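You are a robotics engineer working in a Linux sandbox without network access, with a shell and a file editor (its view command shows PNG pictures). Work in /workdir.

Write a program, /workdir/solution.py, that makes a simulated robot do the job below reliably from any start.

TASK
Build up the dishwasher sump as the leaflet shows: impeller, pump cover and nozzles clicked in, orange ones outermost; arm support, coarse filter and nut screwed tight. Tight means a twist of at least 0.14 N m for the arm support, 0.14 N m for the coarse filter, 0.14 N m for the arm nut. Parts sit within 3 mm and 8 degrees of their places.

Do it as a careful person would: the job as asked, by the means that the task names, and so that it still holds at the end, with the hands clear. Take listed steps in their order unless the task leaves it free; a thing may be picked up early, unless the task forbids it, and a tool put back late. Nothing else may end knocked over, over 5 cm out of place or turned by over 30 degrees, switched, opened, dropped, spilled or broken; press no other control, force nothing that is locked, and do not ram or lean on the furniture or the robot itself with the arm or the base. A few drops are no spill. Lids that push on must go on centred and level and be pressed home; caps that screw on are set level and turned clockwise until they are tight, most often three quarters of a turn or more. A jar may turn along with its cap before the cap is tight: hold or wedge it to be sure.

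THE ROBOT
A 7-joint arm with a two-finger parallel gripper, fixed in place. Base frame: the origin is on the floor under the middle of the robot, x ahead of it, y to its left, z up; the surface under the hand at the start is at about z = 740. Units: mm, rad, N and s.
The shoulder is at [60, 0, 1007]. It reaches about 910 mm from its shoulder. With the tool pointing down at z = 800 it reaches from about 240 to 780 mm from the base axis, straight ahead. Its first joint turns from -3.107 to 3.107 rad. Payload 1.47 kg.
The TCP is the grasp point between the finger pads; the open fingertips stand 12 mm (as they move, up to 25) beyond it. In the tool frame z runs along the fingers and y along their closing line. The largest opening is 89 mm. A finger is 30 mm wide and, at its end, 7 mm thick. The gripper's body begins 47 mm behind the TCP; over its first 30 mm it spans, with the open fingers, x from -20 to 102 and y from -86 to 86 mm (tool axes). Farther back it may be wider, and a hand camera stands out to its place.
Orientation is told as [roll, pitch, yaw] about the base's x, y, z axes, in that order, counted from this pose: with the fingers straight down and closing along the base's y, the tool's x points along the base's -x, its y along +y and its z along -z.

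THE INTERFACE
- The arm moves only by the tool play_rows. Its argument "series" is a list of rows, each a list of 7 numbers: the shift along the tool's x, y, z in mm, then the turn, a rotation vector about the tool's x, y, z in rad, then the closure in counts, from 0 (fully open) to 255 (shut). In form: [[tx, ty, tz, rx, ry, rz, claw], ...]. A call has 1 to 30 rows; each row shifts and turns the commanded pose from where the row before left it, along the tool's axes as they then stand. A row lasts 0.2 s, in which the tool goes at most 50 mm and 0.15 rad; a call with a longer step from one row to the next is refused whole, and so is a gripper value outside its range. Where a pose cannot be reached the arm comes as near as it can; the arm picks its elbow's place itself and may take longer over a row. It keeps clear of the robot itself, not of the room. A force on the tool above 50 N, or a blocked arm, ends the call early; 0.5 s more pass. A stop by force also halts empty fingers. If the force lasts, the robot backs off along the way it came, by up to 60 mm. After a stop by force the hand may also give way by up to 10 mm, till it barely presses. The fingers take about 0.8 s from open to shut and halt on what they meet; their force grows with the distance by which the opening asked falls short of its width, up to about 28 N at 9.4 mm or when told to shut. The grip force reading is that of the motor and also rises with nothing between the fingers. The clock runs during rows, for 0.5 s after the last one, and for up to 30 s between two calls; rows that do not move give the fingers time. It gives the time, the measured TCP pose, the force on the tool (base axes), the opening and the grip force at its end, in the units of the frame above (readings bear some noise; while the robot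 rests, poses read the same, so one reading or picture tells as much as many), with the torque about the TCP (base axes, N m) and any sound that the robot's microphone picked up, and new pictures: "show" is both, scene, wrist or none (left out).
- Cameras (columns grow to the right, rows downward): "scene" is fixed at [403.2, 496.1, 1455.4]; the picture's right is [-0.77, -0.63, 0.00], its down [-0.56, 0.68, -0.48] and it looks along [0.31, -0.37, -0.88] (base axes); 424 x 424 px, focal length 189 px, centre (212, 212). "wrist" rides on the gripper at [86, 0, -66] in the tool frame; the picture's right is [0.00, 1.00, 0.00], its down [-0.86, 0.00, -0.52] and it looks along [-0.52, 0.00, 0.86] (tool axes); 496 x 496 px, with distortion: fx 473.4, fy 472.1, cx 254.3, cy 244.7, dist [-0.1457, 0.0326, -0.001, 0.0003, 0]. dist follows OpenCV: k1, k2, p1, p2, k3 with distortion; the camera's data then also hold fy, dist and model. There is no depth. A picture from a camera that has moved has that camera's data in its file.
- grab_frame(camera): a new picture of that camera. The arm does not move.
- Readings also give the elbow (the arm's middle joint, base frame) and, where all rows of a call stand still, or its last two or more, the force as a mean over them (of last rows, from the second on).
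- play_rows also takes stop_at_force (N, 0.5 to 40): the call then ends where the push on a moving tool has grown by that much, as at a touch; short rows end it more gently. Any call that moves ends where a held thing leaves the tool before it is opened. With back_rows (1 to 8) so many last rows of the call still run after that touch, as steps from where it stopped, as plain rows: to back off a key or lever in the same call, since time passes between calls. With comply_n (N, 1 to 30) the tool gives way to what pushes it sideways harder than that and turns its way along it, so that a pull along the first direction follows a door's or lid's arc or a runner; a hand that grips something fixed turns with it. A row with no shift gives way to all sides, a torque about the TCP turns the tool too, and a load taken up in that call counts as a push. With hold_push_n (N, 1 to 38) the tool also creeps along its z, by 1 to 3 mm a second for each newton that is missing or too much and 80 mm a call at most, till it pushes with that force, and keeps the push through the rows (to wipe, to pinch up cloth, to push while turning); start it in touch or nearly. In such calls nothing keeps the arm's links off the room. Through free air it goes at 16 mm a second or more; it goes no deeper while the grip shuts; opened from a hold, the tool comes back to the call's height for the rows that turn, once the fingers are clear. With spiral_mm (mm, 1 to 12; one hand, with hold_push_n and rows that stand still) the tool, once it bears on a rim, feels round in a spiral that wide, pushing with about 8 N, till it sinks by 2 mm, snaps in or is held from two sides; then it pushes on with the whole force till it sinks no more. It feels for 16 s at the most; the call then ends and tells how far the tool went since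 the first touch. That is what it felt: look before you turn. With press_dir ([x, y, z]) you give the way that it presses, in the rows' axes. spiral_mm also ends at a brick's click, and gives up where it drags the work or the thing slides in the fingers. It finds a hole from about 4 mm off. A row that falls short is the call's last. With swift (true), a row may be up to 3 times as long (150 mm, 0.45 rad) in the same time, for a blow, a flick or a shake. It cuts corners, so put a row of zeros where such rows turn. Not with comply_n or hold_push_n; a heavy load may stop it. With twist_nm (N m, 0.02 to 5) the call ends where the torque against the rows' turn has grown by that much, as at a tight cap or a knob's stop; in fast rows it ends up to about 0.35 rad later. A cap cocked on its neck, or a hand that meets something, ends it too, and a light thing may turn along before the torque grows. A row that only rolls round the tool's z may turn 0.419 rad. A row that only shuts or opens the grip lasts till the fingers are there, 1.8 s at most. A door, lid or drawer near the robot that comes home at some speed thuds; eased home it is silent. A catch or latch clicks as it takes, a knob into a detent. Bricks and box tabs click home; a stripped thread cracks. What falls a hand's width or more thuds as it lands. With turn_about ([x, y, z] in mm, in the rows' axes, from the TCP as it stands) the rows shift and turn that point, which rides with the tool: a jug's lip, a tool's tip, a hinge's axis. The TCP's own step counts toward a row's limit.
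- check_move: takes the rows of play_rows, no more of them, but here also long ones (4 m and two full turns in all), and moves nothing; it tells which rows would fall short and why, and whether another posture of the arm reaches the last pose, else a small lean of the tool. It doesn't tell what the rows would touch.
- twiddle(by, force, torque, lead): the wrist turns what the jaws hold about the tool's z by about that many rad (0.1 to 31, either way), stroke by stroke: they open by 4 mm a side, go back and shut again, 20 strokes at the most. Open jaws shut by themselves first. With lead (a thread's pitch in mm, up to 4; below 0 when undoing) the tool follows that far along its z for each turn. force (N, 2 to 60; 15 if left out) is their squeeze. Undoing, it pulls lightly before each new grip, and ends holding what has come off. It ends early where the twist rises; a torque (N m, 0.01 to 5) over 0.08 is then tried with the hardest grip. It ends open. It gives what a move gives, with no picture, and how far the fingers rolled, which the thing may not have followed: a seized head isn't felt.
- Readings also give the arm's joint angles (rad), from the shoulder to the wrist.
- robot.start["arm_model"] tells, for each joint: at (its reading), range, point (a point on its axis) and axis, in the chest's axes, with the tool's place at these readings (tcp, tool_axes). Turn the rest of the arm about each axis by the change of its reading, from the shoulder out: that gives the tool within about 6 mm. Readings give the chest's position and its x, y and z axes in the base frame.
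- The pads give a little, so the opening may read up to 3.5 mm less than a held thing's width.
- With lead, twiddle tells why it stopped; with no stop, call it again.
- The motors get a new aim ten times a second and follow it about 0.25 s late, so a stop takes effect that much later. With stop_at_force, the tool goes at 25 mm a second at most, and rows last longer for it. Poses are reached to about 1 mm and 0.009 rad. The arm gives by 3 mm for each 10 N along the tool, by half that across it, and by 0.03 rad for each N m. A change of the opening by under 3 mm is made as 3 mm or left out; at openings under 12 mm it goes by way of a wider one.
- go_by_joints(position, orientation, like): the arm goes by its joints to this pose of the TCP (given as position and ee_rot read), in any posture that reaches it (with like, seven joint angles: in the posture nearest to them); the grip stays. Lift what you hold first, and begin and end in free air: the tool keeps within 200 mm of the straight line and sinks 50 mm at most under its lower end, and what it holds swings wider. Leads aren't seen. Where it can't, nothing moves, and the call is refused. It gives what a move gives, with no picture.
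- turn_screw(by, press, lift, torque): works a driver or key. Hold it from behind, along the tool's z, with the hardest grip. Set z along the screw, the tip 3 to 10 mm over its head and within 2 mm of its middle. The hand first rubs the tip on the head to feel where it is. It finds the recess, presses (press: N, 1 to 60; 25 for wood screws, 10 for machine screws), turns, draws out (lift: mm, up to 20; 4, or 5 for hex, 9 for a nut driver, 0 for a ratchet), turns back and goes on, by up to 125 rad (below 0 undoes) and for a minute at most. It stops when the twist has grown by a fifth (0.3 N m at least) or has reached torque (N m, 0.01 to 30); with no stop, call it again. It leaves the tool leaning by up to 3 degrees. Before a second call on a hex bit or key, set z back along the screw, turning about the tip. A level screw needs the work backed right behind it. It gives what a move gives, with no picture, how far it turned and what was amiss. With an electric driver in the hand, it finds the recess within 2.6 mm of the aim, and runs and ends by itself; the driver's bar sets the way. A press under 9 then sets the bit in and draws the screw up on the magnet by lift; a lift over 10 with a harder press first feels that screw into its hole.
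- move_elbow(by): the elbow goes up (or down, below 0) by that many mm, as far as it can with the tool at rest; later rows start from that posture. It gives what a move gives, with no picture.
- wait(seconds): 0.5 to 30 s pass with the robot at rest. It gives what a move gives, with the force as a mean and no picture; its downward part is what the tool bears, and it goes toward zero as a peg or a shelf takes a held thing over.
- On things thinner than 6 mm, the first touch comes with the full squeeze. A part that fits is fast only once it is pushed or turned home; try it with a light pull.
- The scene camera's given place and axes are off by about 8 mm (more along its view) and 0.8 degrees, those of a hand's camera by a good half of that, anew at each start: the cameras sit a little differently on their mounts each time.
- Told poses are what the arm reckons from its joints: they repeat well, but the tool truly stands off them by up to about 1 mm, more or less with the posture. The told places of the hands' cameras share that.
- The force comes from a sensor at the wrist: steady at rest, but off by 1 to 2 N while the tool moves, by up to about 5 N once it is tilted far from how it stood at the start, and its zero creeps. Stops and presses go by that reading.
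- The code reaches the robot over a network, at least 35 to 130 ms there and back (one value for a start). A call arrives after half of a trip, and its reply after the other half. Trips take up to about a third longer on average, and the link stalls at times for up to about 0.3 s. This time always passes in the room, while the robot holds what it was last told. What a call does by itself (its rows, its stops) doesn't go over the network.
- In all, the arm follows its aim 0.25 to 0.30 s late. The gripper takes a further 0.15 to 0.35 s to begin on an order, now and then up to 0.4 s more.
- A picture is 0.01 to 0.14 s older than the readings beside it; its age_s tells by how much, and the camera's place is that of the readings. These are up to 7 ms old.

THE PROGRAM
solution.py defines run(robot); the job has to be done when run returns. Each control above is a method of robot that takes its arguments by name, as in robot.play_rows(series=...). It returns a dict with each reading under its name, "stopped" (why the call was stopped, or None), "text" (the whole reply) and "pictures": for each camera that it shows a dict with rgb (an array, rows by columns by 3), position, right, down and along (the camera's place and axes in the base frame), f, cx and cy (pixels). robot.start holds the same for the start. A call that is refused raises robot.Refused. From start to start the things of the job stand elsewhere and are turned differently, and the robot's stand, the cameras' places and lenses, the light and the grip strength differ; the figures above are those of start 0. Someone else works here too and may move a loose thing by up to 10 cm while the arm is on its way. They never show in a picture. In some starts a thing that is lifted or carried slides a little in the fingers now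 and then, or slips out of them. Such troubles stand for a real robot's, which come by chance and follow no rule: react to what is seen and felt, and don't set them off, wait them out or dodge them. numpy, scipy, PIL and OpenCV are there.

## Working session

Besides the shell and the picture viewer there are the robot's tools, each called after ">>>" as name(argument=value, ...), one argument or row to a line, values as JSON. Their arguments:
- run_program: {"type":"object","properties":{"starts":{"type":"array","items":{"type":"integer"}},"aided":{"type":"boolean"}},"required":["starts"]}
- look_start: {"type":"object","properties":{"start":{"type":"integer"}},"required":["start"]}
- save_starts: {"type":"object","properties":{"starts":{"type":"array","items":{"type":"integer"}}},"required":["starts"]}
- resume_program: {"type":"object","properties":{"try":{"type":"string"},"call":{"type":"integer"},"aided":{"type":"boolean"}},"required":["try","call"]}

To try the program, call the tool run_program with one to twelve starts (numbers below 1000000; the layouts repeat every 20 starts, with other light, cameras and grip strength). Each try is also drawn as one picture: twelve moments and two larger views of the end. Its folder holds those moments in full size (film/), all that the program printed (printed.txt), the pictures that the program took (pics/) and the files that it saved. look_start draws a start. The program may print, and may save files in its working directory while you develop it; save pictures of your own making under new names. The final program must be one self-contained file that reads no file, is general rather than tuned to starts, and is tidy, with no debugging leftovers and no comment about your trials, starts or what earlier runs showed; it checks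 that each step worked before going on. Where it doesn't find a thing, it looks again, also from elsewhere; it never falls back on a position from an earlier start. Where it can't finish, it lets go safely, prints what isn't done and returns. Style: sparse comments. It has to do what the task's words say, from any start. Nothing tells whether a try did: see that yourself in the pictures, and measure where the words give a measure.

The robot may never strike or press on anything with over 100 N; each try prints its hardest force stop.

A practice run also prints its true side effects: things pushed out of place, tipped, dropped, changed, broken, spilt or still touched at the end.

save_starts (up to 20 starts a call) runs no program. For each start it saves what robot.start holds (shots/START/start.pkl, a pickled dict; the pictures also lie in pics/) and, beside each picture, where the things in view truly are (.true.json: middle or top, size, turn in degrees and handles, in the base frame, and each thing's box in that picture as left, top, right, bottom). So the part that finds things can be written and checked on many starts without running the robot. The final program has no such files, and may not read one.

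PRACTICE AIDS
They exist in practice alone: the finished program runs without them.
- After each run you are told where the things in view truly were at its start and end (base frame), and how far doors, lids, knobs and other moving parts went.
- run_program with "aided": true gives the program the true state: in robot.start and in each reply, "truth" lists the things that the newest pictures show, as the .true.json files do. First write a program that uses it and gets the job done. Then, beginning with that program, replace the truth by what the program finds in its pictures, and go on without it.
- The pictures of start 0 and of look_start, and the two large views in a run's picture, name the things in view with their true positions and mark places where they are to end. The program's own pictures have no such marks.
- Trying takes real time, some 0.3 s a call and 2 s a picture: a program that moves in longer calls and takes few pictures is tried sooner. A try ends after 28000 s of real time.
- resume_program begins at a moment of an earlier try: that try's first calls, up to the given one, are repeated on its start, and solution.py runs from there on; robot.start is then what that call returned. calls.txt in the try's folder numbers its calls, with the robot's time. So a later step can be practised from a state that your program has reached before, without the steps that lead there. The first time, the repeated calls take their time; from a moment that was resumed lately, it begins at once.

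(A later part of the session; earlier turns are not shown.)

```bash
cd /workdir/dev; wc -l src/*.py hooks.py; cat src/a_base.py src/b_shapes.py
```

```text
  105 src/a_base.py
  186 src/b_shapes.py
  148 src/c_arm.py
  210 src/d_vision.py
  237 src/e_find.py
  259 src/f_plan.py
  285 src/g_work.py
  308 src/h_job.py
   90 hooks.py
 1828 total
"""Builds up the dishwasher sump in the order of its leaflet.

Parts are found by colour and measured by fitting their edges in wrist pictures.
Lengths are in mm, angles in rad.
"""
import contextlib
import functools
import itertools
from typing import NamedTuple

import cv2
import numpy as np
from scipy.ndimage import distance_transform_edt, maximum_filter
from scipy.spatial import cKDTree
from scipy.spatial.transform import Rotation

TABLE = 740.0
X, Y, Z = np.eye(3)
DOWN = np.diag([-1.0, 1.0, -1.0])
norm = np.linalg.norm


class Trouble(Exception):
    """A step did not work out."""


class Refusal(Trouble):
    """The robot refused a call."""


def turn(vector):
    return cv2.Rodrigues(np.asarray(vector, float))[0]


def rotvec(R):
    return cv2.Rodrigues(np.ascontiguousarray(R))[0].ravel()


def wrap(angle, period=2 * np.pi):
    return (angle + period / 2) % period - period / 2


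def ramp(value, start, end):
    return np.clip((value - start) / (end - start), 0, 1)


def flat(angle):
    return np.array([np.cos(angle), np.sin(angle), 0.0])


def bearing(vector):
    return np.arctan2(vector[1], vector[0])


def between(a, b):
    return np.arctan2(norm(np.cross(a, b)), a @ b)


def swing(a, b):
    """The least rotation that takes direction a to direction b."""
    axis = np.cross(a, b)
    return turn(axis / norm(axis) * between(a, b)) if norm(axis) > 1e-9 else np.eye(3)


def hand(heading, lean=0.0):
    """Tool axes with the camera on the side of heading and the fingers leaning that way."""
    return turn(Z * (heading - np.pi)) @ turn(Y * lean) @ DOWN


class Pose:
    def __init__(self, p=(0, 0, 0), R=np.eye(3)):
        self.p, self.R = np.array(p, float), R

    def __matmul__(self, other):
        return Pose(self.out(other.p), self.R @ other.R)

    def __add__(self, shift):
        return Pose(self.p + shift, self.R)

    def inverse(self):
        return Pose(-self.p @ self.R, self.R.T)

    def out(self, points):
        return points @ self.R.T + self.p

    def into(self, points):
        return (points - self.p) @ self.R

    def turned(self, R, pivot):
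        return Pose(R @ (self.p - pivot) + pivot, R @ self.R)

    def back(self, distance):
        return self + -distance * self.R[:, 2]

    @property
    def axis(self):
        return self.R[:, 2]

    @property
    def yaw(self):
        return bearing(self.R[:, 0])


def gap(points, others):
    return cKDTree(others).query(points)[0].min()
class Sweep:
    """An (r, z) outline swept round a rectangular core; a solid of revolution if there is none."""
    CELL = 0.2

    def __init__(self, outline, at=(0, 0), core=(0, 0), taper=0.0):
        self.outline = np.array(outline, float)
        self.at, self.core, self.taper = np.array(at, float), np.array(core, float), taper
        self.corner = np.array([0, self.outline[:, 1].min() - 2])
        cells = (self.outline - self.corner) / self.CELL
        mask = np.zeros(cells.max(0).astype(int)[::-1] + 12, np.uint8)
        cv2.fillPoly(mask, [np.round(cells * 16).astype(np.int32)], 1, shift=4)
        self.depth = self.CELL * (cv2.distanceTransform(mask, cv2.DIST_L2, 3)
                                  - cv2.distanceTransform(1 - mask, cv2.DIST_L2, 3))

    def inside(self, points):
        """How deep the points lie in the solid."""
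        x, y = np.abs(points[..., 0] - self.at[0]), np.abs(points[..., 1] - self.at[1])
        r = np.hypot(np.maximum(x - self.core[0], 0), np.maximum(y - self.core[1] + self.taper * x, 0))
        rows, columns = self.depth.shape
        return self.depth[np.clip((points[..., 2] - self.corner[1]) / self.CELL + 0.5, 0, rows - 1).astype(int),
                          np.minimum(r / self.CELL + 0.5, columns - 1).astype(int)]

    def loop(self, r, z, step):
        """Points and tangents once round the core."""
        a, b = self.core
        arc = np.linspace(0, np.pi / 2, 16)
        quarter = np.vstack([[a + r, 0], np.c_[a + r * np.cos(arc), b - self.taper * a + r * np.sin(arc)], [0, b + r]])
        length = np.r_[0, np.cumsum(norm(np.diff(quarter, axis=0), axis=1) + 1e-6)]
        count = max(2, int(length[-1] / step))
        s = (np.arange(count) + 0.5) / count * length[-1]
        here, ahead = (np.c_[np.interp(s + d, length, quarter[:, 0]), np.interp(s + d, length, quarter[:, 1])]
                       for d in (-0.02, 0.02))
        way = (ahead - here) / (norm(ahead - here, axis=1)[:, None] + 1e-9)
        return np.vstack([np.c_[here * sign + self.at, np.full(count, z), way * sign, np.zeros(count)]
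                          for sign in itertools.product((1, -1), repeat=2)])

    def sides(self):
        return [(a, b) for a, b in zip(self.outline, np.roll(self.outline, -1, 0)) if a[0] or b[0]]

    def edges(self, step):
        return np.vstack([self.loop(r, z, min(step, r / 2 + self.core.max())) for r, z in self.outline if r > 0])

    def limbs(self, eye, step):
        """The lines along which round walls turn away from the eye."""
        lines = [np.zeros((0, 6))]
        sight = eye[:2] - self.at
        for (r, z0), (r1, z1) in self.sides():
            if r == r1 and z1 > z0 + 2 and r < norm(sight) and not self.core.any():
                z = np.linspace(z0 + 0.5, z1 - 0.5, int((z1 - z0) / step) + 2)
                for sign in (1, -1):
                    foot = self.at + r * flat(bearing(sight) + sign * np.arccos(r / norm(sight)))[:2]
                    lines.append(np.c_[np.tile(foot, (len(z), 1)), z, np.tile(Z, (len(z), 1))])
        return np.vstack(lines)

    def skin(self, step, caps=True):
        rings = [self.loop(r, z, step)[:, :3] for a, b in self.sides() if caps or a[0] == b[0]
                 for r, z in np.linspace(a, b, int(norm(b - a) / step) + 1, endpoint=False)]
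        if self.core.any():
            x, y = np.meshgrid(*(np.linspace(-c, c, int(2 * c / step) + 2) for c in self.core))
            top = np.c_[x.ravel() + self.at[0], y.ravel() + self.at[1], np.full(x.size, self.outline[-1, 1])]
            rings.append(top[np.abs(y.ravel()) <= self.core[1] - self.taper * np.abs(x.ravel())])
        return np.vstack(rings)


def block(r, z0, z1, **where):
    return Sweep([(0, z0), (r, z0), (r, z1), (0, z1)], **where)


class Shape:
    """A main solid, less its holes, with fittings. Its origin is the middle of its underside.

    tilts: how its axis can stand when it rests, the usual ways first. period: after what turn it looks the same.
    """

    def __init__(self, colour, main, holes=(), fittings=(), tilts=(0,), period=0.0):
        self.colour, self.main, self.holes, self.fittings = colour, main, holes, fittings
        self.tilts, self.period = np.radians(tilts), period
        size = 2 * (main.core.max() + main.outline[:, 0].max())
        self.step = np.clip(size / 40, 0.8, 3.0)
        self.skin = self.gather(lambda sweep: sweep.skin(np.clip(size / 25, 2.0, 4.5), sweep not in holes))
        self.lines = self.gather(lambda sweep: sweep.edges(self.step))
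        self.low, self.high = self.skin.min(0) - 0.5, self.skin.max(0) + 0.5
        self.height = self.skin[:, 2].max()
        self.middle = Z * self.height / 2
        self.radius = norm(self.skin - self.middle, axis=1).max()
        self.small = self.radius < 17.5

    def gather(self, sample):
        points = sample(self.main)
        for hole in self.holes:
            points = points[hole.inside(points) < -0.3]
        return np.vstack([points] + [sample(sweep) for sweep in (*self.holes, *self.fittings)])

    def solid(self, points):
        full = self.main.inside(points) > 0.45
        for hole in self.holes:
            full[full] = hole.inside(points[full]) < -0.3
        for fitting in self.fittings:
            full |= fitting.inside(points) > 0.45
        return full

    def edges(self, eye):
        return np.vstack([self.lines] + [sweep.limbs(eye, self.step) for sweep in (self.main, *self.fittings)])

    def resting(self, spot, yaw=0.0, tilt=0.0, level=TABLE):
        """Its pose when it rests on a level surface with its middle over the spot."""
        R = turn(Z * yaw) @ turn(Y * tilt)
        return Pose([*(spot[:2] - (R @ self.middle)[:2]), level - (self.skin @ R[2]).min()], R)


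NECK, WELL, PUMP, DRAIN = (65, 0), (-70, 0), (0, -50), (0, 52)
JETS = (50, 95, 140)
NOZZLE = [(0, 0), (3.5, 0), (4.7, 1.6), (4.7, 7.2), (8.4, 7.2), (8.4, 16.2), (5.9, 19.3), (1.8, 19.3), (0, 19.3)]
SHAPES = {
    'sump': Shape(
        'grey', Sweep([(0, 38), (30.2, 38), (30.2, 73), (26.1, 73), (26.1, 66), (19.2, 66), (19.2, 42), (0, 42)],
                      core=(109.8, 59.8)),
        holes=[block(40.75, 4.4, 42, at=WELL), block(23.8, 36.2, 42, at=PUMP), block(9.85, 34.2, 42, at=DRAIN),
               block(33.8, 36.2, 42, at=NECK)],
        fittings=[Sweep([(33.8, 36.2), (36.6, 36.2), (36.6, 50), (33.8, 50)], at=NECK),
                  Sweep([(40.75, 0), (44, 0), (44, 40), (40.75, 40)], at=WELL),
                  Sweep([(0, 4.4), (19, 4.4), (19, 15), (16, 18), (0, 18)], at=WELL),
                  block(4, 36.2, 49, at=NECK), block(2.5, 36.2, 47, at=PUMP)], period=2 * np.pi),
    'diverter disc': Shape(
        'green', Sweep([(4.4, 0), (32.5, 0), (32.5, 4), (9, 4), (9, 15), (8, 16), (4.4, 16)]),
        holes=[block(6.9, 0, 4, at=21 * flat(a)[:2]) for a in (0, 2 * np.pi / 3)], period=2 * np.pi),
    'check valve': Shape(
        'red', Sweep([(0, 0), (8.2, 0), (9.3, 1.5), (9.3, 7.4), (5.7, 7.4), (5.7, 22.4), (4.3, 23.9), (0, 23.9)]),
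        tilts=(0, 101)),
    'impeller': Shape(
        'white', Sweep([(2.8, 0), (19.7, 0), (19.7, 2.4), (7, 2.4), (7, 16.8), (6, 17.7), (2.8, 17.7)])),
    'pump cover': Shape('dark', Sweep([(0, 0), (23.4, 0), (23.4, 23.1), (21.9, 24.6), (0, 24.6)])),
    'arm support': Shape(
        'dark', Sweep([(0, 13.4), (38.8, 13.4), (38.8, 1), (39.9, 0), (42, 0), (42, 16.5), (40.5, 18), (15, 18),
                       (15, 62.8), (10, 62.8), (10, 101), (8.3, 102.7), (4, 102.7), (4, 112), (2.9, 113.3), (0, 113.3)]),
        tilts=(0, 110.8)),
    'filter screen': Shape(
        'grey', block(25, 0, 3, core=(110, 60)),
        holes=[block(16.3, 0, 3, at=NECK), block(40.75, 0, 3, at=WELL)],
        fittings=[Sweep([(40.75, 0), (45, 0), (45, 14), (40.75, 14)], at=WELL), block(1, 3, 17, core=(4, 25))],
        period=2 * np.pi),
    'fine filter': Shape(
        'grey', Sweep([(36, 0), (39, 0), (39, 76), (40, 76), (40, 86), (36, 86)]), tilts=(0, 90)),
    'coarse filter': Shape(
        'blue', Sweep([(0, 82.8), (21.5, 82.8), (21.5, 0), (24, 0), (24, 82.8), (40.8, 82.8), (40.8, 85.7), (0, 85.7)]),
        fittings=[block(1, 85.7, 101.2, core=(21, 4.4))], tilts=(0, 78), period=np.pi),
    'bearing ring': Shape('white', Sweep([(10.5, 0), (18, 0), (18, 10), (11.5, 10), (10.5, 9)])),
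    'spray arm': Shape(
        'grey', block(6, 0, 16, core=(150, 18), taper=0.074),
        holes=[block(10.4, 0, 16)] + [block(5.15, 8.5, 16, at=(side * r, 0)) for r in JETS for side in (1, -1)],
        fittings=[Sweep([(10.4, 16), (19, 16), (19, 20), (10.4, 20)])], period=np.pi),
    'blue nozzle': Shape('blue', Sweep(NOZZLE), tilts=(0, 90, 57, 130, 180)),
    'orange nozzle': Shape('orange', Sweep(NOZZLE), tilts=(0, 90, 57, 130, 180)),
    'thrust washer': Shape('dark', Sweep([(10.7, 0), (16, 0), (16, 7.2), (11.6, 7.2), (10.7, 6.4)])),
    'arm nut': Shape(
        'blue', Sweep([(0, 12), (4.3, 12), (4.3, 0), (14.9, 0), (14.9, 12.8), (12.8, 15.9), (0, 15.9)]), tilts=(0, 90, 180)),
    'nozzle holder': Shape('tan', block(1, 0, 10, core=(64, 41.5)), period=np.pi),
    'leaflet': Shape('grey', block(1, 0, 8, core=(147.5, 209)), tilts=(60,)),
}


class Body:
    """A thing in the room; it moves along with its carrier, if it has one, and may be screwed fast to it."""

    def __init__(self, name, pose):
        self.name, self.shape = name, SHAPES[name]
        self.carrier, self.local, self.fast = None, pose, False

    @property
    def pose(self):
        return self.carrier.pose @ self.local if self.carrier else self.local

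    @pose.setter
    def pose(self, pose):
        self.local = self.carrier.pose.inverse() @ pose if self.carrier else pose

    @property
    def middle(self):
        return self.pose.out(self.shape.middle)

    def ride(self, carrier):
        pose, self.carrier = self.pose, carrier
        self.pose = pose

    def skin(self):
        return self.pose.out(self.shape.skin)
```

```bash
cd /workdir/dev; cat src/c_arm.py src/d_vision.py
```

```text
OPEN = 88.8
CAMERA = Pose([86.5, 0, -65.7], np.array([[0, 1, 0], [-0.856, 0, -0.517], [-0.517, 0, 0.856]]).T)


def fingertip(width):
    """How far the fingertips stand beyond the TCP."""
    return np.sqrt(55 ** 2 - (width / 2 - 9) ** 2) - 30


def hand_boxes(width):
    """Boxes (least corner, greatest corner) round the hand's half with y > 0: three of a finger, then the body."""
    half, tip = width / 2, fingertip(width)
    return np.array([[[-15, half, tip - 38], [15, half + 7, tip]],
                     [[-11, half + 4, tip - 40], [11, half + 13, tip - 16]],
                     [[-15, half + 2, tip - 56], [15, half + 20, tip - 37]],
                     [[-17, min(half + 2, 16), -100], [17, half + 41, tip - 50]],
                     [[-20, -1, -77], [20, 50, -47]],
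                     [[-40, -1, -170], [40, 52, -77]],
                     [[0, -1, -105], [112, 45, -47]]])


class Chain:
    """The arm's kinematics, used to choose postures with the elbow up."""
    WRIST = 247

    def __init__(self, start):
        model = start['arm_model']
        chest = Pose(start['chest position'], np.array(start['chest axes'], float).T)
        self.zero, self.limits = np.array(model['at']), np.array(model['range']) + [0.08, -0.08]
        self.points = chest.out(np.array(model['point'], float))
        axes = np.array(model['axis']) @ chest.R.T
        self.axes = axes / norm(axes, axis=1)[:, None]
        self.tool = chest @ Pose(model['tcp'], Rotation.from_matrix(np.array(model['tool_axes']).T).as_matrix())
        self.base = self.points[0] * [1, 1, 0]

    def forward(self, q):
        """The tool's pose, and each joint's axis and place."""
        R, shift, axes, points = np.eye(3), np.zeros(3), np.empty((7, 3)), np.empty((7, 3))
        for i in range(7):
            axes[i], points[i] = R @ self.axes[i], R @ self.points[i] + shift
            R = R @ turn(self.axes[i] * (q[i] - self.zero[i]))
            shift = points[i] - R @ self.points[i]
        return Pose(shift, R) @ self.tool, axes, points

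    def solve(self, pose, near=None):
        """Joint angles for the pose, or None."""
        wrist = pose.back(self.WRIST).p - self.points[1]
        if not 150 < norm(wrist) < 735:
            return None
        if near is None:
            far = ramp(norm(wrist[:2]), 250, 700)
            near = [bearing(wrist), 1.3 * far - 0.6, 0, 2.6 - 1.5 * far, 0, 1.1, -self.polar(pose)[5]]
        q = np.array(near, float)
        for i in range(45):
            tool, axes, points = self.forward(q)
            error = np.r_[(pose.p - tool.p) / 300, rotvec(pose.R @ tool.R.T)]
            J = np.r_[np.cross(axes, tool.p - points).T / 300, axes.T]
            inverse = J.T @ np.linalg.inv(J @ J.T + 1e-3 * np.eye(6))
            pull = -q * [0, 0, 0.5, 0, 0.08, 0, 0] * (i < 25)
            step = inverse @ error + pull - inverse @ (J @ pull)
            q += step * min(1, 0.4 / (np.abs(step).max() + 1e-9))
            if np.abs(step).max() < 2e-3:
                break
        within = np.all((q > self.limits[:, 0]) & (q < self.limits[:, 1])) and 0.45 < q[3] < 3.04
        clear_of_pole = q[0] > -0.15 or q[1] > -0.68
        return q if within and clear_of_pole and norm(error) < 3e-3 else None

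    def polar(self, pose):
        """The pose as seen from the base: reach, bearing, height, lean (two numbers) and roll."""
        way = pose.p - self.base
        R = turn(-Z * bearing(way)) @ pose.R
        lean = swing(-Z, R[:, 2])
        return np.r_[norm(way[:2]), bearing(way), way[2], rotvec(lean)[:2], bearing(lean.T @ R[:, 0])]

    def placed(self, polar):
        reach, angle, height, *lean, roll = polar
        return Pose(self.base + reach * flat(angle) + Z * height, turn(Z * angle) @ turn([*lean, 0]) @ hand(roll))

    def arc(self, start, end):
        """Poses, half a row apart, that lead round the base from one polar pose to the other."""
        poses = [self.placed(polar) for polar in np.linspace(start, end, 9)]
        steps = [before.inverse() @ after for before, after in zip(poses, poses[1:])]
        rows = int(8 * max(max(norm(step.p) / 46, norm(rotvec(step.R)) / 0.14) for step in steps)) + 1
        return [self.placed(polar) for polar in np.linspace(start, end, 2 * rows + 1)[1:]]


class Arm:
    """Moves the robot and keeps track of the measured and the commanded pose."""

    def __init__(self, robot):
        self.robot, self.chain, self.heard = robot, Chain(robot.start), ''
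        self.read(robot.start)
        self.aim, self.claw = self.pose, 0

    def read(self, reply):
        self.pose = Pose(reply['position'], Rotation.from_euler('xyz', reply['ee_rot']).as_matrix() @ DOWN)
        self.q, self.width = np.array(reply['joint angles']), reply['width']
        self.twist, self.heard = reply['ft_torque'][2], self.heard + str(reply.get('heard', ''))
        self.force = np.array(reply.get('mean force', reply['force']))  #dev
        trace(self, reply)  #dev
        return reply

    def call(self, control, **arguments):
        note_call(control, arguments)  #dev
        try:
            return self.read(getattr(self.robot, control)(**arguments))
        except self.robot.Refused as refusal:
            raise Refusal(f'the robot refused a move ({refusal})') from None

    def play(self, steps, rest=0, show='none', **options):
        """Plays steps (shift and turn in tool axes), then so many rows at rest."""
        rows = [[*map(float, step), self.claw] for step in [*steps, *np.zeros((rest, 6))]]
        for first in range(0, len(rows), 30):
            reply = self.call('play_rows', series=rows[first:first + 30], **options,
                              show=show if first + 30 >= len(rows) else 'none')
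            for row in rows[first:first + 30]:
                self.aim = self.aim @ Pose(row[:3], turn(row[3:6]))
            strayed = norm(self.aim.p - self.pose.p) > 4 or norm(rotvec(self.aim.R.T @ self.pose.R)) > 0.04
            if reply['stopped'] or strayed or 'hold_push_n' in options:
                self.aim = self.pose
                break
        return reply

    def settle(self):
        """At rest in free air the tool stands at its commanded pose, which a push may have shifted."""
        if norm(self.aim.p - self.pose.p) > 1.6 or norm(rotvec(self.aim.R.T @ self.pose.R)) > 0.015:
            self.aim = self.pose

    def follow(self, poses, rest=2, **options):
        steps = [before.inverse() @ after for before, after in zip([self.aim, *poses], poses)]
        return self.play([np.r_[step.p, rotvec(step.R)] for step in steps], rest, **options)

    def move(self, goal, step=30.0, rest=2, **options):
        """Goes in a straight line."""
        shift, spin = goal.p - self.aim.p, rotvec(goal.R @ self.aim.R.T)
        shares = np.linspace(0, 1, int(max(norm(shift) / step, norm(spin) / 0.12)) + 2)[1:]
        return self.follow([Pose(self.aim.p + s * shift, turn(s * spin) @ self.aim.R) for s in shares], rest, **options)

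    def jump(self, goal, q):
        R = goal.R @ DOWN
        angles = [np.arctan2(R[2, 1], R[2, 2]), -np.arcsin(np.clip(R[2, 0], -1, 1)), bearing(R[:, 0])]
        reply = self.call('go_by_joints', position=goal.p.tolist(), orientation=[*map(float, angles)], like=q.tolist())
        self.aim = goal if norm(goal.p - self.pose.p) < 3 else self.pose
        return reply

    def grip(self, width):
        self.claw = int(np.clip(round((OPEN - width) / 0.35), 0, 255)) if width > 0 else 255
        return self.play([], 1)
def slide(direction, spread):
    return np.r_[direction * spread, 0, 0, 0]


def spin(axis, spread):
    return np.r_[0, 0, 0, axis * spread]


def through_box(start, rays, low, high):
    """Where rays enter and leave a box."""
    rays = np.where(np.abs(rays) < 1e-9, 1e-9, rays)
    a, b = (low - start) / rays, (high - start) / rays
    return np.minimum(a, b).max(-1), np.maximum(a, b).min(-1)


class View:
    """A wrist picture, with the hand as it stood."""

    def __init__(self, picture, tool, width, eye):
        self.rgb, self.tool, self.width, self.eye = picture['rgb'], tool, width, eye
        self.picture = picture  #dev
        axes = np.array([picture['right'], picture['down'], picture['along']]).T
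        self.told = Pose(picture['position'], Rotation.from_matrix(axes).as_matrix())
        self.focal = np.array([picture['f'], picture.get('fy', picture['f'])])
        self.centre = np.array([picture['cx'], picture['cy']])
        self.dist = np.array(picture.get('dist', np.zeros(5)), float)
        self.size = np.array(self.rgb.shape[1::-1])
        root = np.sqrt(cv2.GaussianBlur(self.rgb.astype(np.float32), (0, 0), 0.6) + 4)
        light = root.mean(2)
        self.tones = np.dstack([light, root[..., 0] - root[..., 2], 1.5 * (root[..., 1] - light)])
        self.fields = {}

    @property
    def camera(self):
        return self.told @ self.eye.mount

    def project(self, points, camera=None):
        local = (camera or self.camera).into(points)
        depth = np.maximum(local[..., 2], 1.0)
        x, y = local[..., 0] / depth, local[..., 1] / depth
        k1, k2, p1, p2, k3 = self.dist
        r2 = np.minimum(x * x + y * y, 1.0)
        gain = 1 + r2 * (k1 + r2 * (k2 + r2 * k3)) + 2 * p1 * y + 2 * p2 * x
        return np.stack([x * gain + p2 * r2, y * gain + p1 * r2], -1) * self.focal + self.centre

    def rays(self, pixels):
        ideal = cv2.undistortPoints(((pixels - self.centre) / self.focal).reshape(-1, 1, 2), np.eye(3), self.dist)
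        return np.c_[ideal[:, 0], np.ones(len(ideal))] @ self.camera.R.T

    def ground(self, pixels, level):
        rays, eye = self.rays(pixels), self.camera.p
        return eye + rays * ((level - eye[2]) / np.minimum(rays[:, 2:], -0.05))

    def shows(self, points, margin=4):
        """Which points are in the picture and not behind a finger."""
        pixels = self.project(points)
        shown = np.all((pixels > margin) & (pixels < self.size - 1 - margin), axis=1)
        start, end = self.tool.into(points), self.tool.into(self.camera.p)
        mirror = np.where(start[:, 1:2] < 0, [1, -1, 1], 1)
        for low, high in hand_boxes(self.width)[:4]:
            enter, leave = through_box(start * mirror, (end - start) * mirror, low - 0.7, high + 0.7)
            shown &= (enter > leave) | (leave < 0)
        return shown

    def field(self, blur):
        """Edge directions as doubled angles, and edge strength, blurred."""
        if blur not in self.fields:
            dx, dy = (cv2.Sobel(self.tones, cv2.CV_32F, i, 1 - i, scale=1 / 8) for i in (1, 0))
            along, across = (dx * dx - dy * dy).sum(2), 2 * (dx * dy).sum(2)
            strength = np.hypot(along, across)
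            field = np.dstack([along, across, strength]) / (strength + 0.04)[..., None]
            self.fields[blur] = cv2.GaussianBlur(field, (0, 0), blur)
        return self.fields[blur]

    def agreement(self, pixels, normals, blur):
        """How much edge runs across the normals at these pixels, and how much there is in all."""
        field = cv2.remap(self.field(blur), pixels.astype(np.float32), None, cv2.INTER_LINEAR)
        nx, ny = normals.T
        return field[..., 0] * (nx * nx - ny * ny) + field[..., 1] * 2 * nx * ny, field[..., 2]

    def nearest_edges(self, pixels, normals, spread):
        """The offset along each normal to the likeliest edge, and its strength."""
        reach = np.ceil(2 * spread) + 1.5
        t = np.arange(-reach, reach + 0.01, 0.5)
        grid = pixels[:, None] + normals[:, None] * t[:, None]
        side = normals[:, None, ::-1] * [1, -1]
        profile = sum(cv2.remap(self.tones, (grid + k * side).astype(np.float32), None, cv2.INTER_LINEAR,
                                borderMode=cv2.BORDER_REPLICATE) for k in (-1, 0, 1)) / 3
        slope = norm(profile[:, 2:] - profile[:, :-2], axis=2)
        before, peak, after, t = slope[:, :-2], slope[:, 1:-1], slope[:, 2:], t[2:-2]
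        offset = t + 0.25 * (before - after) / np.minimum(before - 2 * peak + after, -1e-6)
        merit = ((peak >= before) & (peak > after)) * np.sqrt(peak) * np.exp(-0.5 * (t / spread) ** 2)
        best = np.arange(len(pixels)), merit.argmax(1)
        found = merit[best] > 0
        return offset[best] * found, peak[best] * found


class Eye:
    """Measures bodies by their edges."""
    MARCH = np.linspace(0, 1, 44) ** 1.5

    def __init__(self):
        self.mount, self.calibrated = Pose(), False
        self.bodies = []

    def unhidden(self, points, view, blockers):
        shown = view.shows(points)
        eye = view.camera.p
        for shape, pose in blockers:
            index = np.flatnonzero(shown)
            start = pose.into(points[index])
            rays = pose.into(eye) - start
            rays /= norm(rays, axis=1)[:, None]
            enter, leave = through_box(start, rays, shape.low, shape.high)
            enter = np.maximum(enter, 0.8)
            met = enter < leave
            if met.any():
                t = enter[met, None] + (leave - enter)[met, None] * self.MARCH
                shown[index[met]] = ~shape.solid(start[met, None] + rays[met, None] * t[..., None]).any(1)
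        return shown

    def outline(self, body, pose, view, most=700):
        """The edges that the view should show of the body and of what is fast on it, in the body's frame."""
        eye = pose.into(view.camera.p)
        edges = body.shape.edges(eye)
        for other in self.bodies:
            if other.carrier is body and other.fast:
                more = other.shape.edges(other.local.into(eye))
                edges = np.r_[edges, np.c_[other.local.out(more[:, :3]), more[:, 3:] @ other.local.R.T]]
        edges = edges[view.shows(pose.out(edges[:, :3]))]
        edges = edges[np.random.default_rng(0).permutation(len(edges))[:2 * most]]
        blockers = [(body.shape, pose)] + [(other.shape, pose @ other.local if other.carrier is body else other.pose)
                                           for other in self.bodies if other is not body]
        return edges[self.unhidden(pose.out(edges[:, :3]), view, blockers)][:most]

    @staticmethod
    def image(edges, pose, view):
        points = pose.out(edges[:, :3])
        pixels = view.project(points)
        way = view.project(points + 0.3 * edges[:, 3:] @ pose.R.T) - pixels
        return points, pixels, way[:, ::-1] * [1, -1] / (norm(way, axis=1)[:, None] + 1e-9)

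    @staticmethod
    def moved(body, pose, move):
        return pose.turned(turn(move[3:]), pose.out(body.shape.middle)) + move[:3]

    def search(self, body, pose, view, moves, keep=3):
        """The best poses on a grid that spans the moves, both ways; coarse grids are searched again more finely."""
        edges = self.outline(body, pose, view, 160)
        if len(edges) < 12:
            return [pose]
        pixels = view.project(pose.out(edges[:, :3]))
        spans = np.array([10 * norm(view.project(self.moved(body, pose, 0.1 * move).out(edges[:, :3])) - pixels,
                                    axis=1).mean() for move in moves])
        blur = next((b for b in (1, 1.5, 2, 3, 4) if np.prod(2 * spans // (1.6 * b) + 1) < 2000 * keep), 6)
        ticks = [np.linspace(-1, 1, 2 * int(span / (1.6 * blur) + 0.5) + 1) * (span > 0.8 * blur) for span in spans]
        grid = np.array(list(itertools.product(*ticks))) @ moves
        scores = np.zeros(len(grid))
        turns, group = np.unique(grid[:, 3:], axis=0, return_inverse=True)
        for i, vector in enumerate(turns):
            members = np.flatnonzero(group.ravel() == i)
            points, _, normals = self.image(edges, self.moved(body, pose, np.r_[0, 0, 0, vector]), view)
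            for chunk in np.array_split(members, len(members) // 2000 + 1):
                scores[chunk] = view.agreement(view.project(points + grid[chunk, None, :3]), normals, blur)[0].sum(1)
        scores = scores.reshape([len(t) for t in ticks])
        peaks = np.flatnonzero(scores == maximum_filter(scores, 3))
        peaks = peaks[np.argsort(-scores.ravel()[peaks])][:keep]
        poses = [self.moved(body, pose, grid[i]) for i in peaks if i == peaks[0] or scores.flat[i] > 0.7 * scores.max()]
        if blur > 1.5 and keep > 1:
            finer = moves * np.minimum(2.6 * blur / spans, 1)[:, None]
            poses = [self.search(body, near, view, finer, 1)[0] for near in poses]
        return poses

    def refine(self, body, pose, views, moves, spread, calibrate=False):
        """Fits the pose along the moves, and the camera's mount if asked; gives the pose and the share of edges met."""
        count, unknown = len(moves), len(moves) + 6 * calibrate
        nudges = np.diag([5, 5, 5, 0.01, 0.01, 0.01])
        total, outlines, met = np.zeros(unknown), None, []
        for i, sigma in enumerate(np.r_[np.geomspace(spread, 1, 3 + int(spread)), 1, 0.8]):
            if outlines is None or i % 3 == 2:
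                outlines = [self.outline(body, pose, view) for view in views]
            H, g, met = 4 * np.eye(unknown), -4 * total, []
            for view, edges in zip(views, outlines):
                if len(edges) < 12:
                    continue
                points, pixels, normals = self.image(edges, pose, view)
                offset, strength = view.nearest_edges(pixels, normals, sigma)
                shifted = [view.project(self.moved(body, pose, 0.01 * move).out(edges[:, :3])) for move in moves]
                shifted += [view.project(points, view.camera @ Pose(0.01 * n[:3], turn(0.01 * n[3:])))
                            for n in nudges[:6 * calibrate]]
                J = 100 * ((np.array(shifted) - pixels) * normals).sum(2)
                weight = np.minimum(strength / 0.3, 1) ** 2 / (1 + (2 * offset / sigma) ** 2)
                H += J * weight @ J.T
                g += J @ (weight * offset)
                along, everything = view.agreement(pixels[None], normals, 2)
                met.append(ramp(strength, 0.09, 0.24) * np.exp(-0.5 * (offset / 0.8) ** 2)
                           * ramp(along[0] / (everything[0] + 0.01), 0.0, 0.4))
            step = np.linalg.solve(H, g)
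            total += step
            pose = self.moved(body, pose, step[:count] @ moves)
            if calibrate:
                nudge = step[count:] @ nudges
                self.mount = self.mount @ Pose(nudge[:3], turn(nudge[3:]))
        return pose, np.concatenate(met).mean() if met else 0.0

    def fit(self, body, views, moves, pose=None, fine=()):
        """The pose within the moves that suits the views best, and the share of edges met there."""
        starts = self.search(body, pose or body.pose, views[0], np.array(moves))
        fits = [self.refine(body, start, views, np.array([*moves, *fine]), 2.5) for start in starts]
        return max(fits, key=lambda fit: fit[1])
```

```bash
cd /workdir/dev; cat src/e_find.py
```

```text
def chroma(view):
    """Warmth, greenness and lightness of each pixel, as logarithms."""
    red, green, blue = np.log(cv2.GaussianBlur(view.rgb.astype(np.float32), (0, 0), 1.0) + 6).transpose(2, 0, 1)
    return np.dstack([red - blue, green - (red + blue) / 2, (red + green + blue) / 3])


def table_tint(views):
    """The wood's colour: that of the warmer pixels."""
    tints = np.vstack([chroma(view)[::4, ::4].reshape(-1, 3) for view in views])
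    split = tints[:, 0].mean()
    for _ in range(8):
        warm = tints[:, 0] > split
        split = (np.median(tints[warm, 0]) + np.median(tints[~warm, 0])) / 2
    return np.median(tints[warm], axis=0)


def colours(view, wood):
    """How far each pixel is of each colour, from 0 to 1."""
    warm, green, light = (chroma(view) - wood).astype(np.float32).transpose(2, 0, 1)
    layers = {'blue': ramp(-warm, 0.56, 0.72), 'green': ramp(green, 0.1, 0.18),
              'red': ramp(-green, 0.16, 0.25) * ramp(warm, 0.1, 0.3)}
    layers['orange'] = ramp(warm, 0.26, 0.42) * (1 - layers['red'])
    plain = 1 - np.max(list(layers.values()), axis=0)
    grey = ramp(-warm, 0.14, 0.28) * plain
    bare = plain - grey
    grey *= cv2.erode(plain, np.ones((5, 5)))
    light -= cv2.blur(light * bare, (71, 71)) / (cv2.blur(bare, (71, 71)) + 0.01)
    white = grey * ramp(light, 0.0, 0.25)
    layers.update(grey=grey, white=white, dark=np.maximum(grey - white, bare * ramp(light, -0.5, -0.9)),
                  wood=bare, tan=bare * ramp(warm, -0.1, 0.25))
    return layers


def loose_moves(shape, pose, reach, angle):
    """The ways in which a resting thing may be off."""
    turns = shape.period or pose.axis[2] < 0.99
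    return [slide(X, reach), slide(Y, reach)] + [spin(Z, angle)] * bool(turns)


class Chart:
    """The table from above, put together from views; it finds things by their colour and outline."""
    CELL = 2.0

    def __init__(self, views, wood, level, table=None):
        self.views, self.level = views, level
        self.painted = [colours(view, wood) for view in views]
        frames = [view.ground(np.array([[0, 0], [0, 1], [1, 0], [1, 1.0]]) * view.size, level)[:, :2] for view in views]
        frames = [np.clip(frame, view.camera.p[:2] - 450, view.camera.p[:2] + 450) for frame, view in zip(frames, views)]
        self.corner = np.min(frames, axis=(0, 1))
        size = self.cell(np.max(frames, axis=(0, 1))) + 1
        self.layers = {name: np.zeros(size, np.float32) for name in self.painted[0]}
        weights = np.full(size, 1e-30, np.float32)
        for view, frame, painted in zip(views, frames, self.painted):
            patch = tuple(map(slice, self.cell(frame.min(0)), self.cell(frame.max(0))))
            spots = np.mgrid[patch].transpose(1, 2, 0) * self.CELL + self.corner
            points = np.dstack([spots, np.full(spots.shape[:2], level + 10)])
            weight = view.shows(points.reshape(-1, 3)).reshape(spots.shape[:2])
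            weight = weight * np.exp(-norm(spots - view.camera.p[:2], axis=2) / 25)
            pixels = view.project(points).astype(np.float32)
            weights[patch] += weight
            for name, layer in painted.items():
                self.layers[name][patch] += weight * cv2.remap(layer, pixels, None, cv2.INTER_LINEAR)
        self.seen = weights > 1e-25
        nearest = tuple(distance_transform_edt(~self.seen, return_distances=False, return_indices=True))
        self.layers = {name: (layer / weights)[nearest] for name, layer in self.layers.items()}
        self.layers['wood'] *= self.seen
        self.table = self.table_corners() if table is None else table

    def table_corners(self):
        bare = cv2.morphologyEx(np.uint8(self.layers['wood'] > 0.8), cv2.MORPH_OPEN, np.ones((7, 7)))
        labels = cv2.connectedComponents(cv2.dilate(bare, np.ones((31, 31))))[1] * bare
        cells = np.argwhere(labels == np.bincount(labels[labels > 0]).argmax())
        return cv2.boxPoints(cv2.minAreaRect(np.float32(cells))) * self.CELL + self.corner

    def inset(self, point):
        """How far the point is inside the table's edge."""
        return cv2.pointPolygonTest(np.float32(self.table), (float(point[0]), float(point[1])), True)

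    def fill(self, mask, points, value):
        return cv2.fillConvexPoly(mask, cv2.convexHull(self.cell(points)[:, ::-1].astype(np.int32)), value)

    def cell(self, points):
        return np.round((points[..., :2] - self.corner) / self.CELL).astype(int)

    def stencil(self, shape, pose):
        """Weights that set the shape's lower part, as seen from above, against its surroundings."""
        half = int(1.3 * shape.radius / self.CELL) + 8
        points = pose.out(shape.skin)
        height = np.minimum(points[:, 2:] - self.level, 110)
        cells = np.round(points[:, :2] * (1 + (height - 10) / 450) / self.CELL).astype(int) + half
        whole, inner = np.zeros((2, 2 * half + 1, 2 * half + 1), np.uint8)
        whole[tuple(cells.T)] = inner[tuple(cells[height[:, 0] < 110].T)] = 1
        whole, inner = (cv2.fillConvexPoly(mask, cv2.convexHull(cv2.findNonZero(mask)), 1) if shape.main.core.any()
                        else cv2.morphologyEx(mask, cv2.MORPH_CLOSE, np.ones((3, 3))) for mask in (whole, inner))
        outer = cv2.dilate(inner, cv2.getStructuringElement(cv2.MORPH_ELLIPSE, (11, 11))) > whole
        return np.float32(inner / inner.sum() - outer / outer.sum())

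    def seeds(self, shape, tilts, taken, count):
        """Resting poses at which the shape's colour stands out in its form."""
        free = np.ones(self.layers['wood'].shape, np.uint8)
        for body in taken:
            self.fill(free, body.skin(), 0)
        layer, found = self.layers[shape.colour] * free, []
        free &= self.fill(np.zeros_like(free), self.table, 1) & self.seen
        for tilt in tilts:
            span = 2 * np.pi if tilt % np.pi else shape.period * (shape.radius > 70)
            yaws = np.arange(0, span or 0.1, np.pi / np.clip(shape.radius // 8, 4, 18))
            scores = [cv2.filter2D(layer, -1, self.stencil(shape, shape.resting(np.zeros(2), yaw, tilt, self.level)),
                                   borderType=cv2.BORDER_REPLICATE) * free for yaw in yaws]
            best = np.max(scores, axis=0)
            peaks = np.argwhere((best == maximum_filter(best, int(min(shape.radius, 80) / self.CELL))) & (best > 0.12))
            for i, j in sorted(peaks, key=lambda peak: -best[tuple(peak)])[:count]:
                spot = self.corner + self.CELL * np.array([i, j])
                yaw = yaws[np.argmax([score[i, j] for score in scores])]
                ways = (yaw, yaw + np.pi) if span > 4 else (yaw,)
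                found += [(best[i, j], shape.resting(spot, way, tilt, self.level)) for way in ways]
        return [pose for score, pose in found if score > 0.45 * max(seed[0] for seed in found)]

    def nearest_views(self, body):
        points = body.skin()[::7]
        merit = [view.shows(points).mean() - norm(view.camera.p - body.middle) / 1000 for view in self.views]
        order = np.argsort(merit)[::-1][:2]
        return [i for i in order if i == order[0] or self.views[i].shows(points).mean() > 0.3]

    def weigh(self, eye, body):
        """Fits the body to the views; tells how well its edges and its colour agree with them."""
        shape, chosen = body.shape, self.nearest_views(body)[:2 if eye.calibrated else 1]
        views = [self.views[i] for i in chosen]
        reach = min(5 + 0.2 * np.ptp(body.skin()[:, 2]) + 0.06 * shape.radius, 36)
        moves = loose_moves(shape, body.pose, reach, 25 / shape.radius)
        body.pose, share = eye.fit(body, views, moves, fine=[] if eye.calibrated else [slide(Z, 15)])
        if shape.period and shape.radius < 70:
            body.pose, share = eye.fit(body, views, [spin(body.pose.axis, shape.period / 2)], fine=moves[:2])
        points = body.skin()[::3]
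        shown = np.any([view.shows(points) for view in views], axis=0).mean()
        placed = np.mean([self.inset(point) > 0 for point in points[::len(points) // 40]])
        points = points[eye.unhidden(points, views[0], [(shape, body.pose)] + [(b.shape, b.pose) for b in eye.bodies])]
        if len(points) < 0.02 * len(shape.skin):
            return 0.0
        column, row = np.round(views[0].project(points)).astype(int).T
        colour = self.painted[chosen[0]][shape.colour][row, column].mean()
        return share * placed * np.sqrt(ramp(colour, 0.15, 1) * ramp(shown, 0, 0.7))

    def find(self, eye, names):
        """Adds those of the named things that the chart shows to the eye's bodies."""
        names, found, kinds = list(names), [], 2 if len(names) > 1 else None
        for large in ('sump', 'filter screen', 'spray arm', 'leaflet', 'coarse filter', 'arm support', 'fine filter', None):
            guesses = []
            for name in sorted(set(names) & {large} if large else set(names)):
                for pose in self.seeds(SHAPES[name], SHAPES[name].tilts[:kinds], eye.bodies, names.count(name) + 3):
                    body = Body(name, pose)
                    guesses.append((self.weigh(eye, body), body))
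            for merit, body in sorted(guesses, key=lambda guess: -guess[0]):
                clear = all(gap(body.skin()[::5] * [1, 1, 0], other.skin() * [1, 1, 0]) > 3 for other in eye.bodies
                            if other.name == body.name or norm(other.middle - body.middle) < 25)
                seen(body, merit, clear and body.name in names)  #dev
                if body.name in names and merit > 0.3 and clear:
                    names.remove(body.name)
                    found.append(body)
                    eye.bodies.append(body)
            names = [name for name in names if name != large]
        return found


class Scan:
    """Finds a part that has fallen on to the sump or beside it, at any height and tilt."""
    CELL = 4.0
    MOVES = np.array([slide(X, 6), slide(Y, 6), slide(Z, 6), spin(X, 0.3), spin(Y, 0.3)])

    def __init__(self, eye, views, wood, name):
        self.eye, self.views, self.wood = eye, views, wood
        self.body = Body(name, Pose())

    def blobs(self, view, distance):
        """Where a patch of the part's size and colour stands out that no known body accounts for."""
        shape = self.body.shape
        size = int(1.2 * shape.radius * view.focal[0] / distance) | 1
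        painted = colours(view, self.wood)
        layer = painted[shape.colour]
        if shape.colour in ('white', 'dark'):
            light = cv2.medianBlur(view.rgb, 7).mean(2).astype(np.float32) + 6
            contrast = np.log(light / cv2.blur(light, (3 * size, 3 * size)))
            layer = painted['grey'] * ramp(contrast if shape.colour == 'white' else -contrast, 0.05, 0.45)
        known = np.zeros(layer.shape, np.uint8)
        for other in self.eye.bodies:
            if other.shape.colour == shape.colour:
                points = other.skin()
                points = points[self.eye.unhidden(points, view, [(b.shape, b.pose) for b in self.eye.bodies])]
                known[tuple(view.project(points).astype(int).T[::-1])] = 1
        layer = layer * (1 - cv2.morphologyEx(known, cv2.MORPH_CLOSE, np.ones((11, 11))))
        return cv2.GaussianBlur(layer, (0, 0), size / 3) - 0.5 * cv2.GaussianBlur(layer, (0, 0), size)

    def spots(self, sump):
        """The points round the sump on which such patches of several views agree."""
        grid = np.mgrid[-260:260:self.CELL, -210:210:self.CELL, 6:170:self.CELL].transpose(1, 2, 3, 0)
        points = sump.pose.out(grid.reshape(len(grid), -1, 3))
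        votes = [cv2.remap(self.blobs(view, norm(view.camera.p - sump.middle)), view.project(points).astype(np.float32),
                           None, cv2.INTER_LINEAR) for view in self.views]
        score = np.sqrt(np.sort(np.maximum(votes, 0), axis=0)[-4:]).sum(0).reshape(grid.shape[:3])
        peaks = np.flatnonzero((score == maximum_filter(score, 5)) & (score > 0.8))
        return points.reshape(-1, 3)[peaks[np.argsort(-score.ravel()[peaks])][:5]]

    def attitudes(self, middle):
        shape = self.body.shape
        for tilt in np.radians(range(0, 181 if len(shape.tilts) > 1 else 31, 30)):
            for yaw in np.linspace(0, 2 * np.pi, max(1, round(10 * np.sin(tilt))), endpoint=False):
                R = turn(Z * yaw) @ turn(Y * tilt) @ turn(Z * -yaw)
                yield Pose(middle - R @ shape.middle, R)

    def best_views(self, pose):
        return sorted(self.views, key=lambda view: -len(self.eye.outline(self.body, pose, view)))

    def polish(self, pose, views):
        """Fits all that is free about the pose; gives it and the share of edges met."""
        shape = self.body.shape
        moves = [*self.MOVES[:3], spin(pose.R[:, 0], 0.3), spin(pose.R[:, 1], 0.3)]
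        if shape.period:
            pose, _ = self.eye.fit(self.body, views[:2], [spin(pose.axis, shape.period / 2)], pose, moves[:3])
            moves.append(spin(pose.axis, 0.1))
        pose, share = self.eye.refine(self.body, pose, views, np.array(moves), 2.5)
        shown = sum(len(self.eye.outline(self.body, pose, view, 60)) for view in views)
        return pose, share * ramp(shown, 30, 110)

    def find(self, sump, seat, travel):
        """The likeliest pose, on the way to the seat or elsewhere, and the share of edges met there."""
        views = self.best_views(seat + Z * travel / 2)
        moves = [slide(Z, travel / 2 + 3), slide(X, 6), slide(Y, 6)]
        starts = [[self.eye.fit(self.body, [view], moves, seat + Z * travel / 2)[0] for view in views[:3]] + [seat]]
        if self.body.shape.radius < 40:
            starts += [list(self.attitudes(spot)) for spot in self.spots(sump)]
        fits = []
        for poses in starts:
            views = self.best_views(poses[0])[:4]
            rough = [self.eye.refine(self.body, pose, views[:3], self.MOVES[:3], 4) for pose in poses]
            fits += [self.polish(pose, views) for pose, _ in sorted(rough, key=lambda fit: -fit[1])[:4]]
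        scanned(self, fits)  #dev
        return max(fits, key=lambda fit: fit[1])
```

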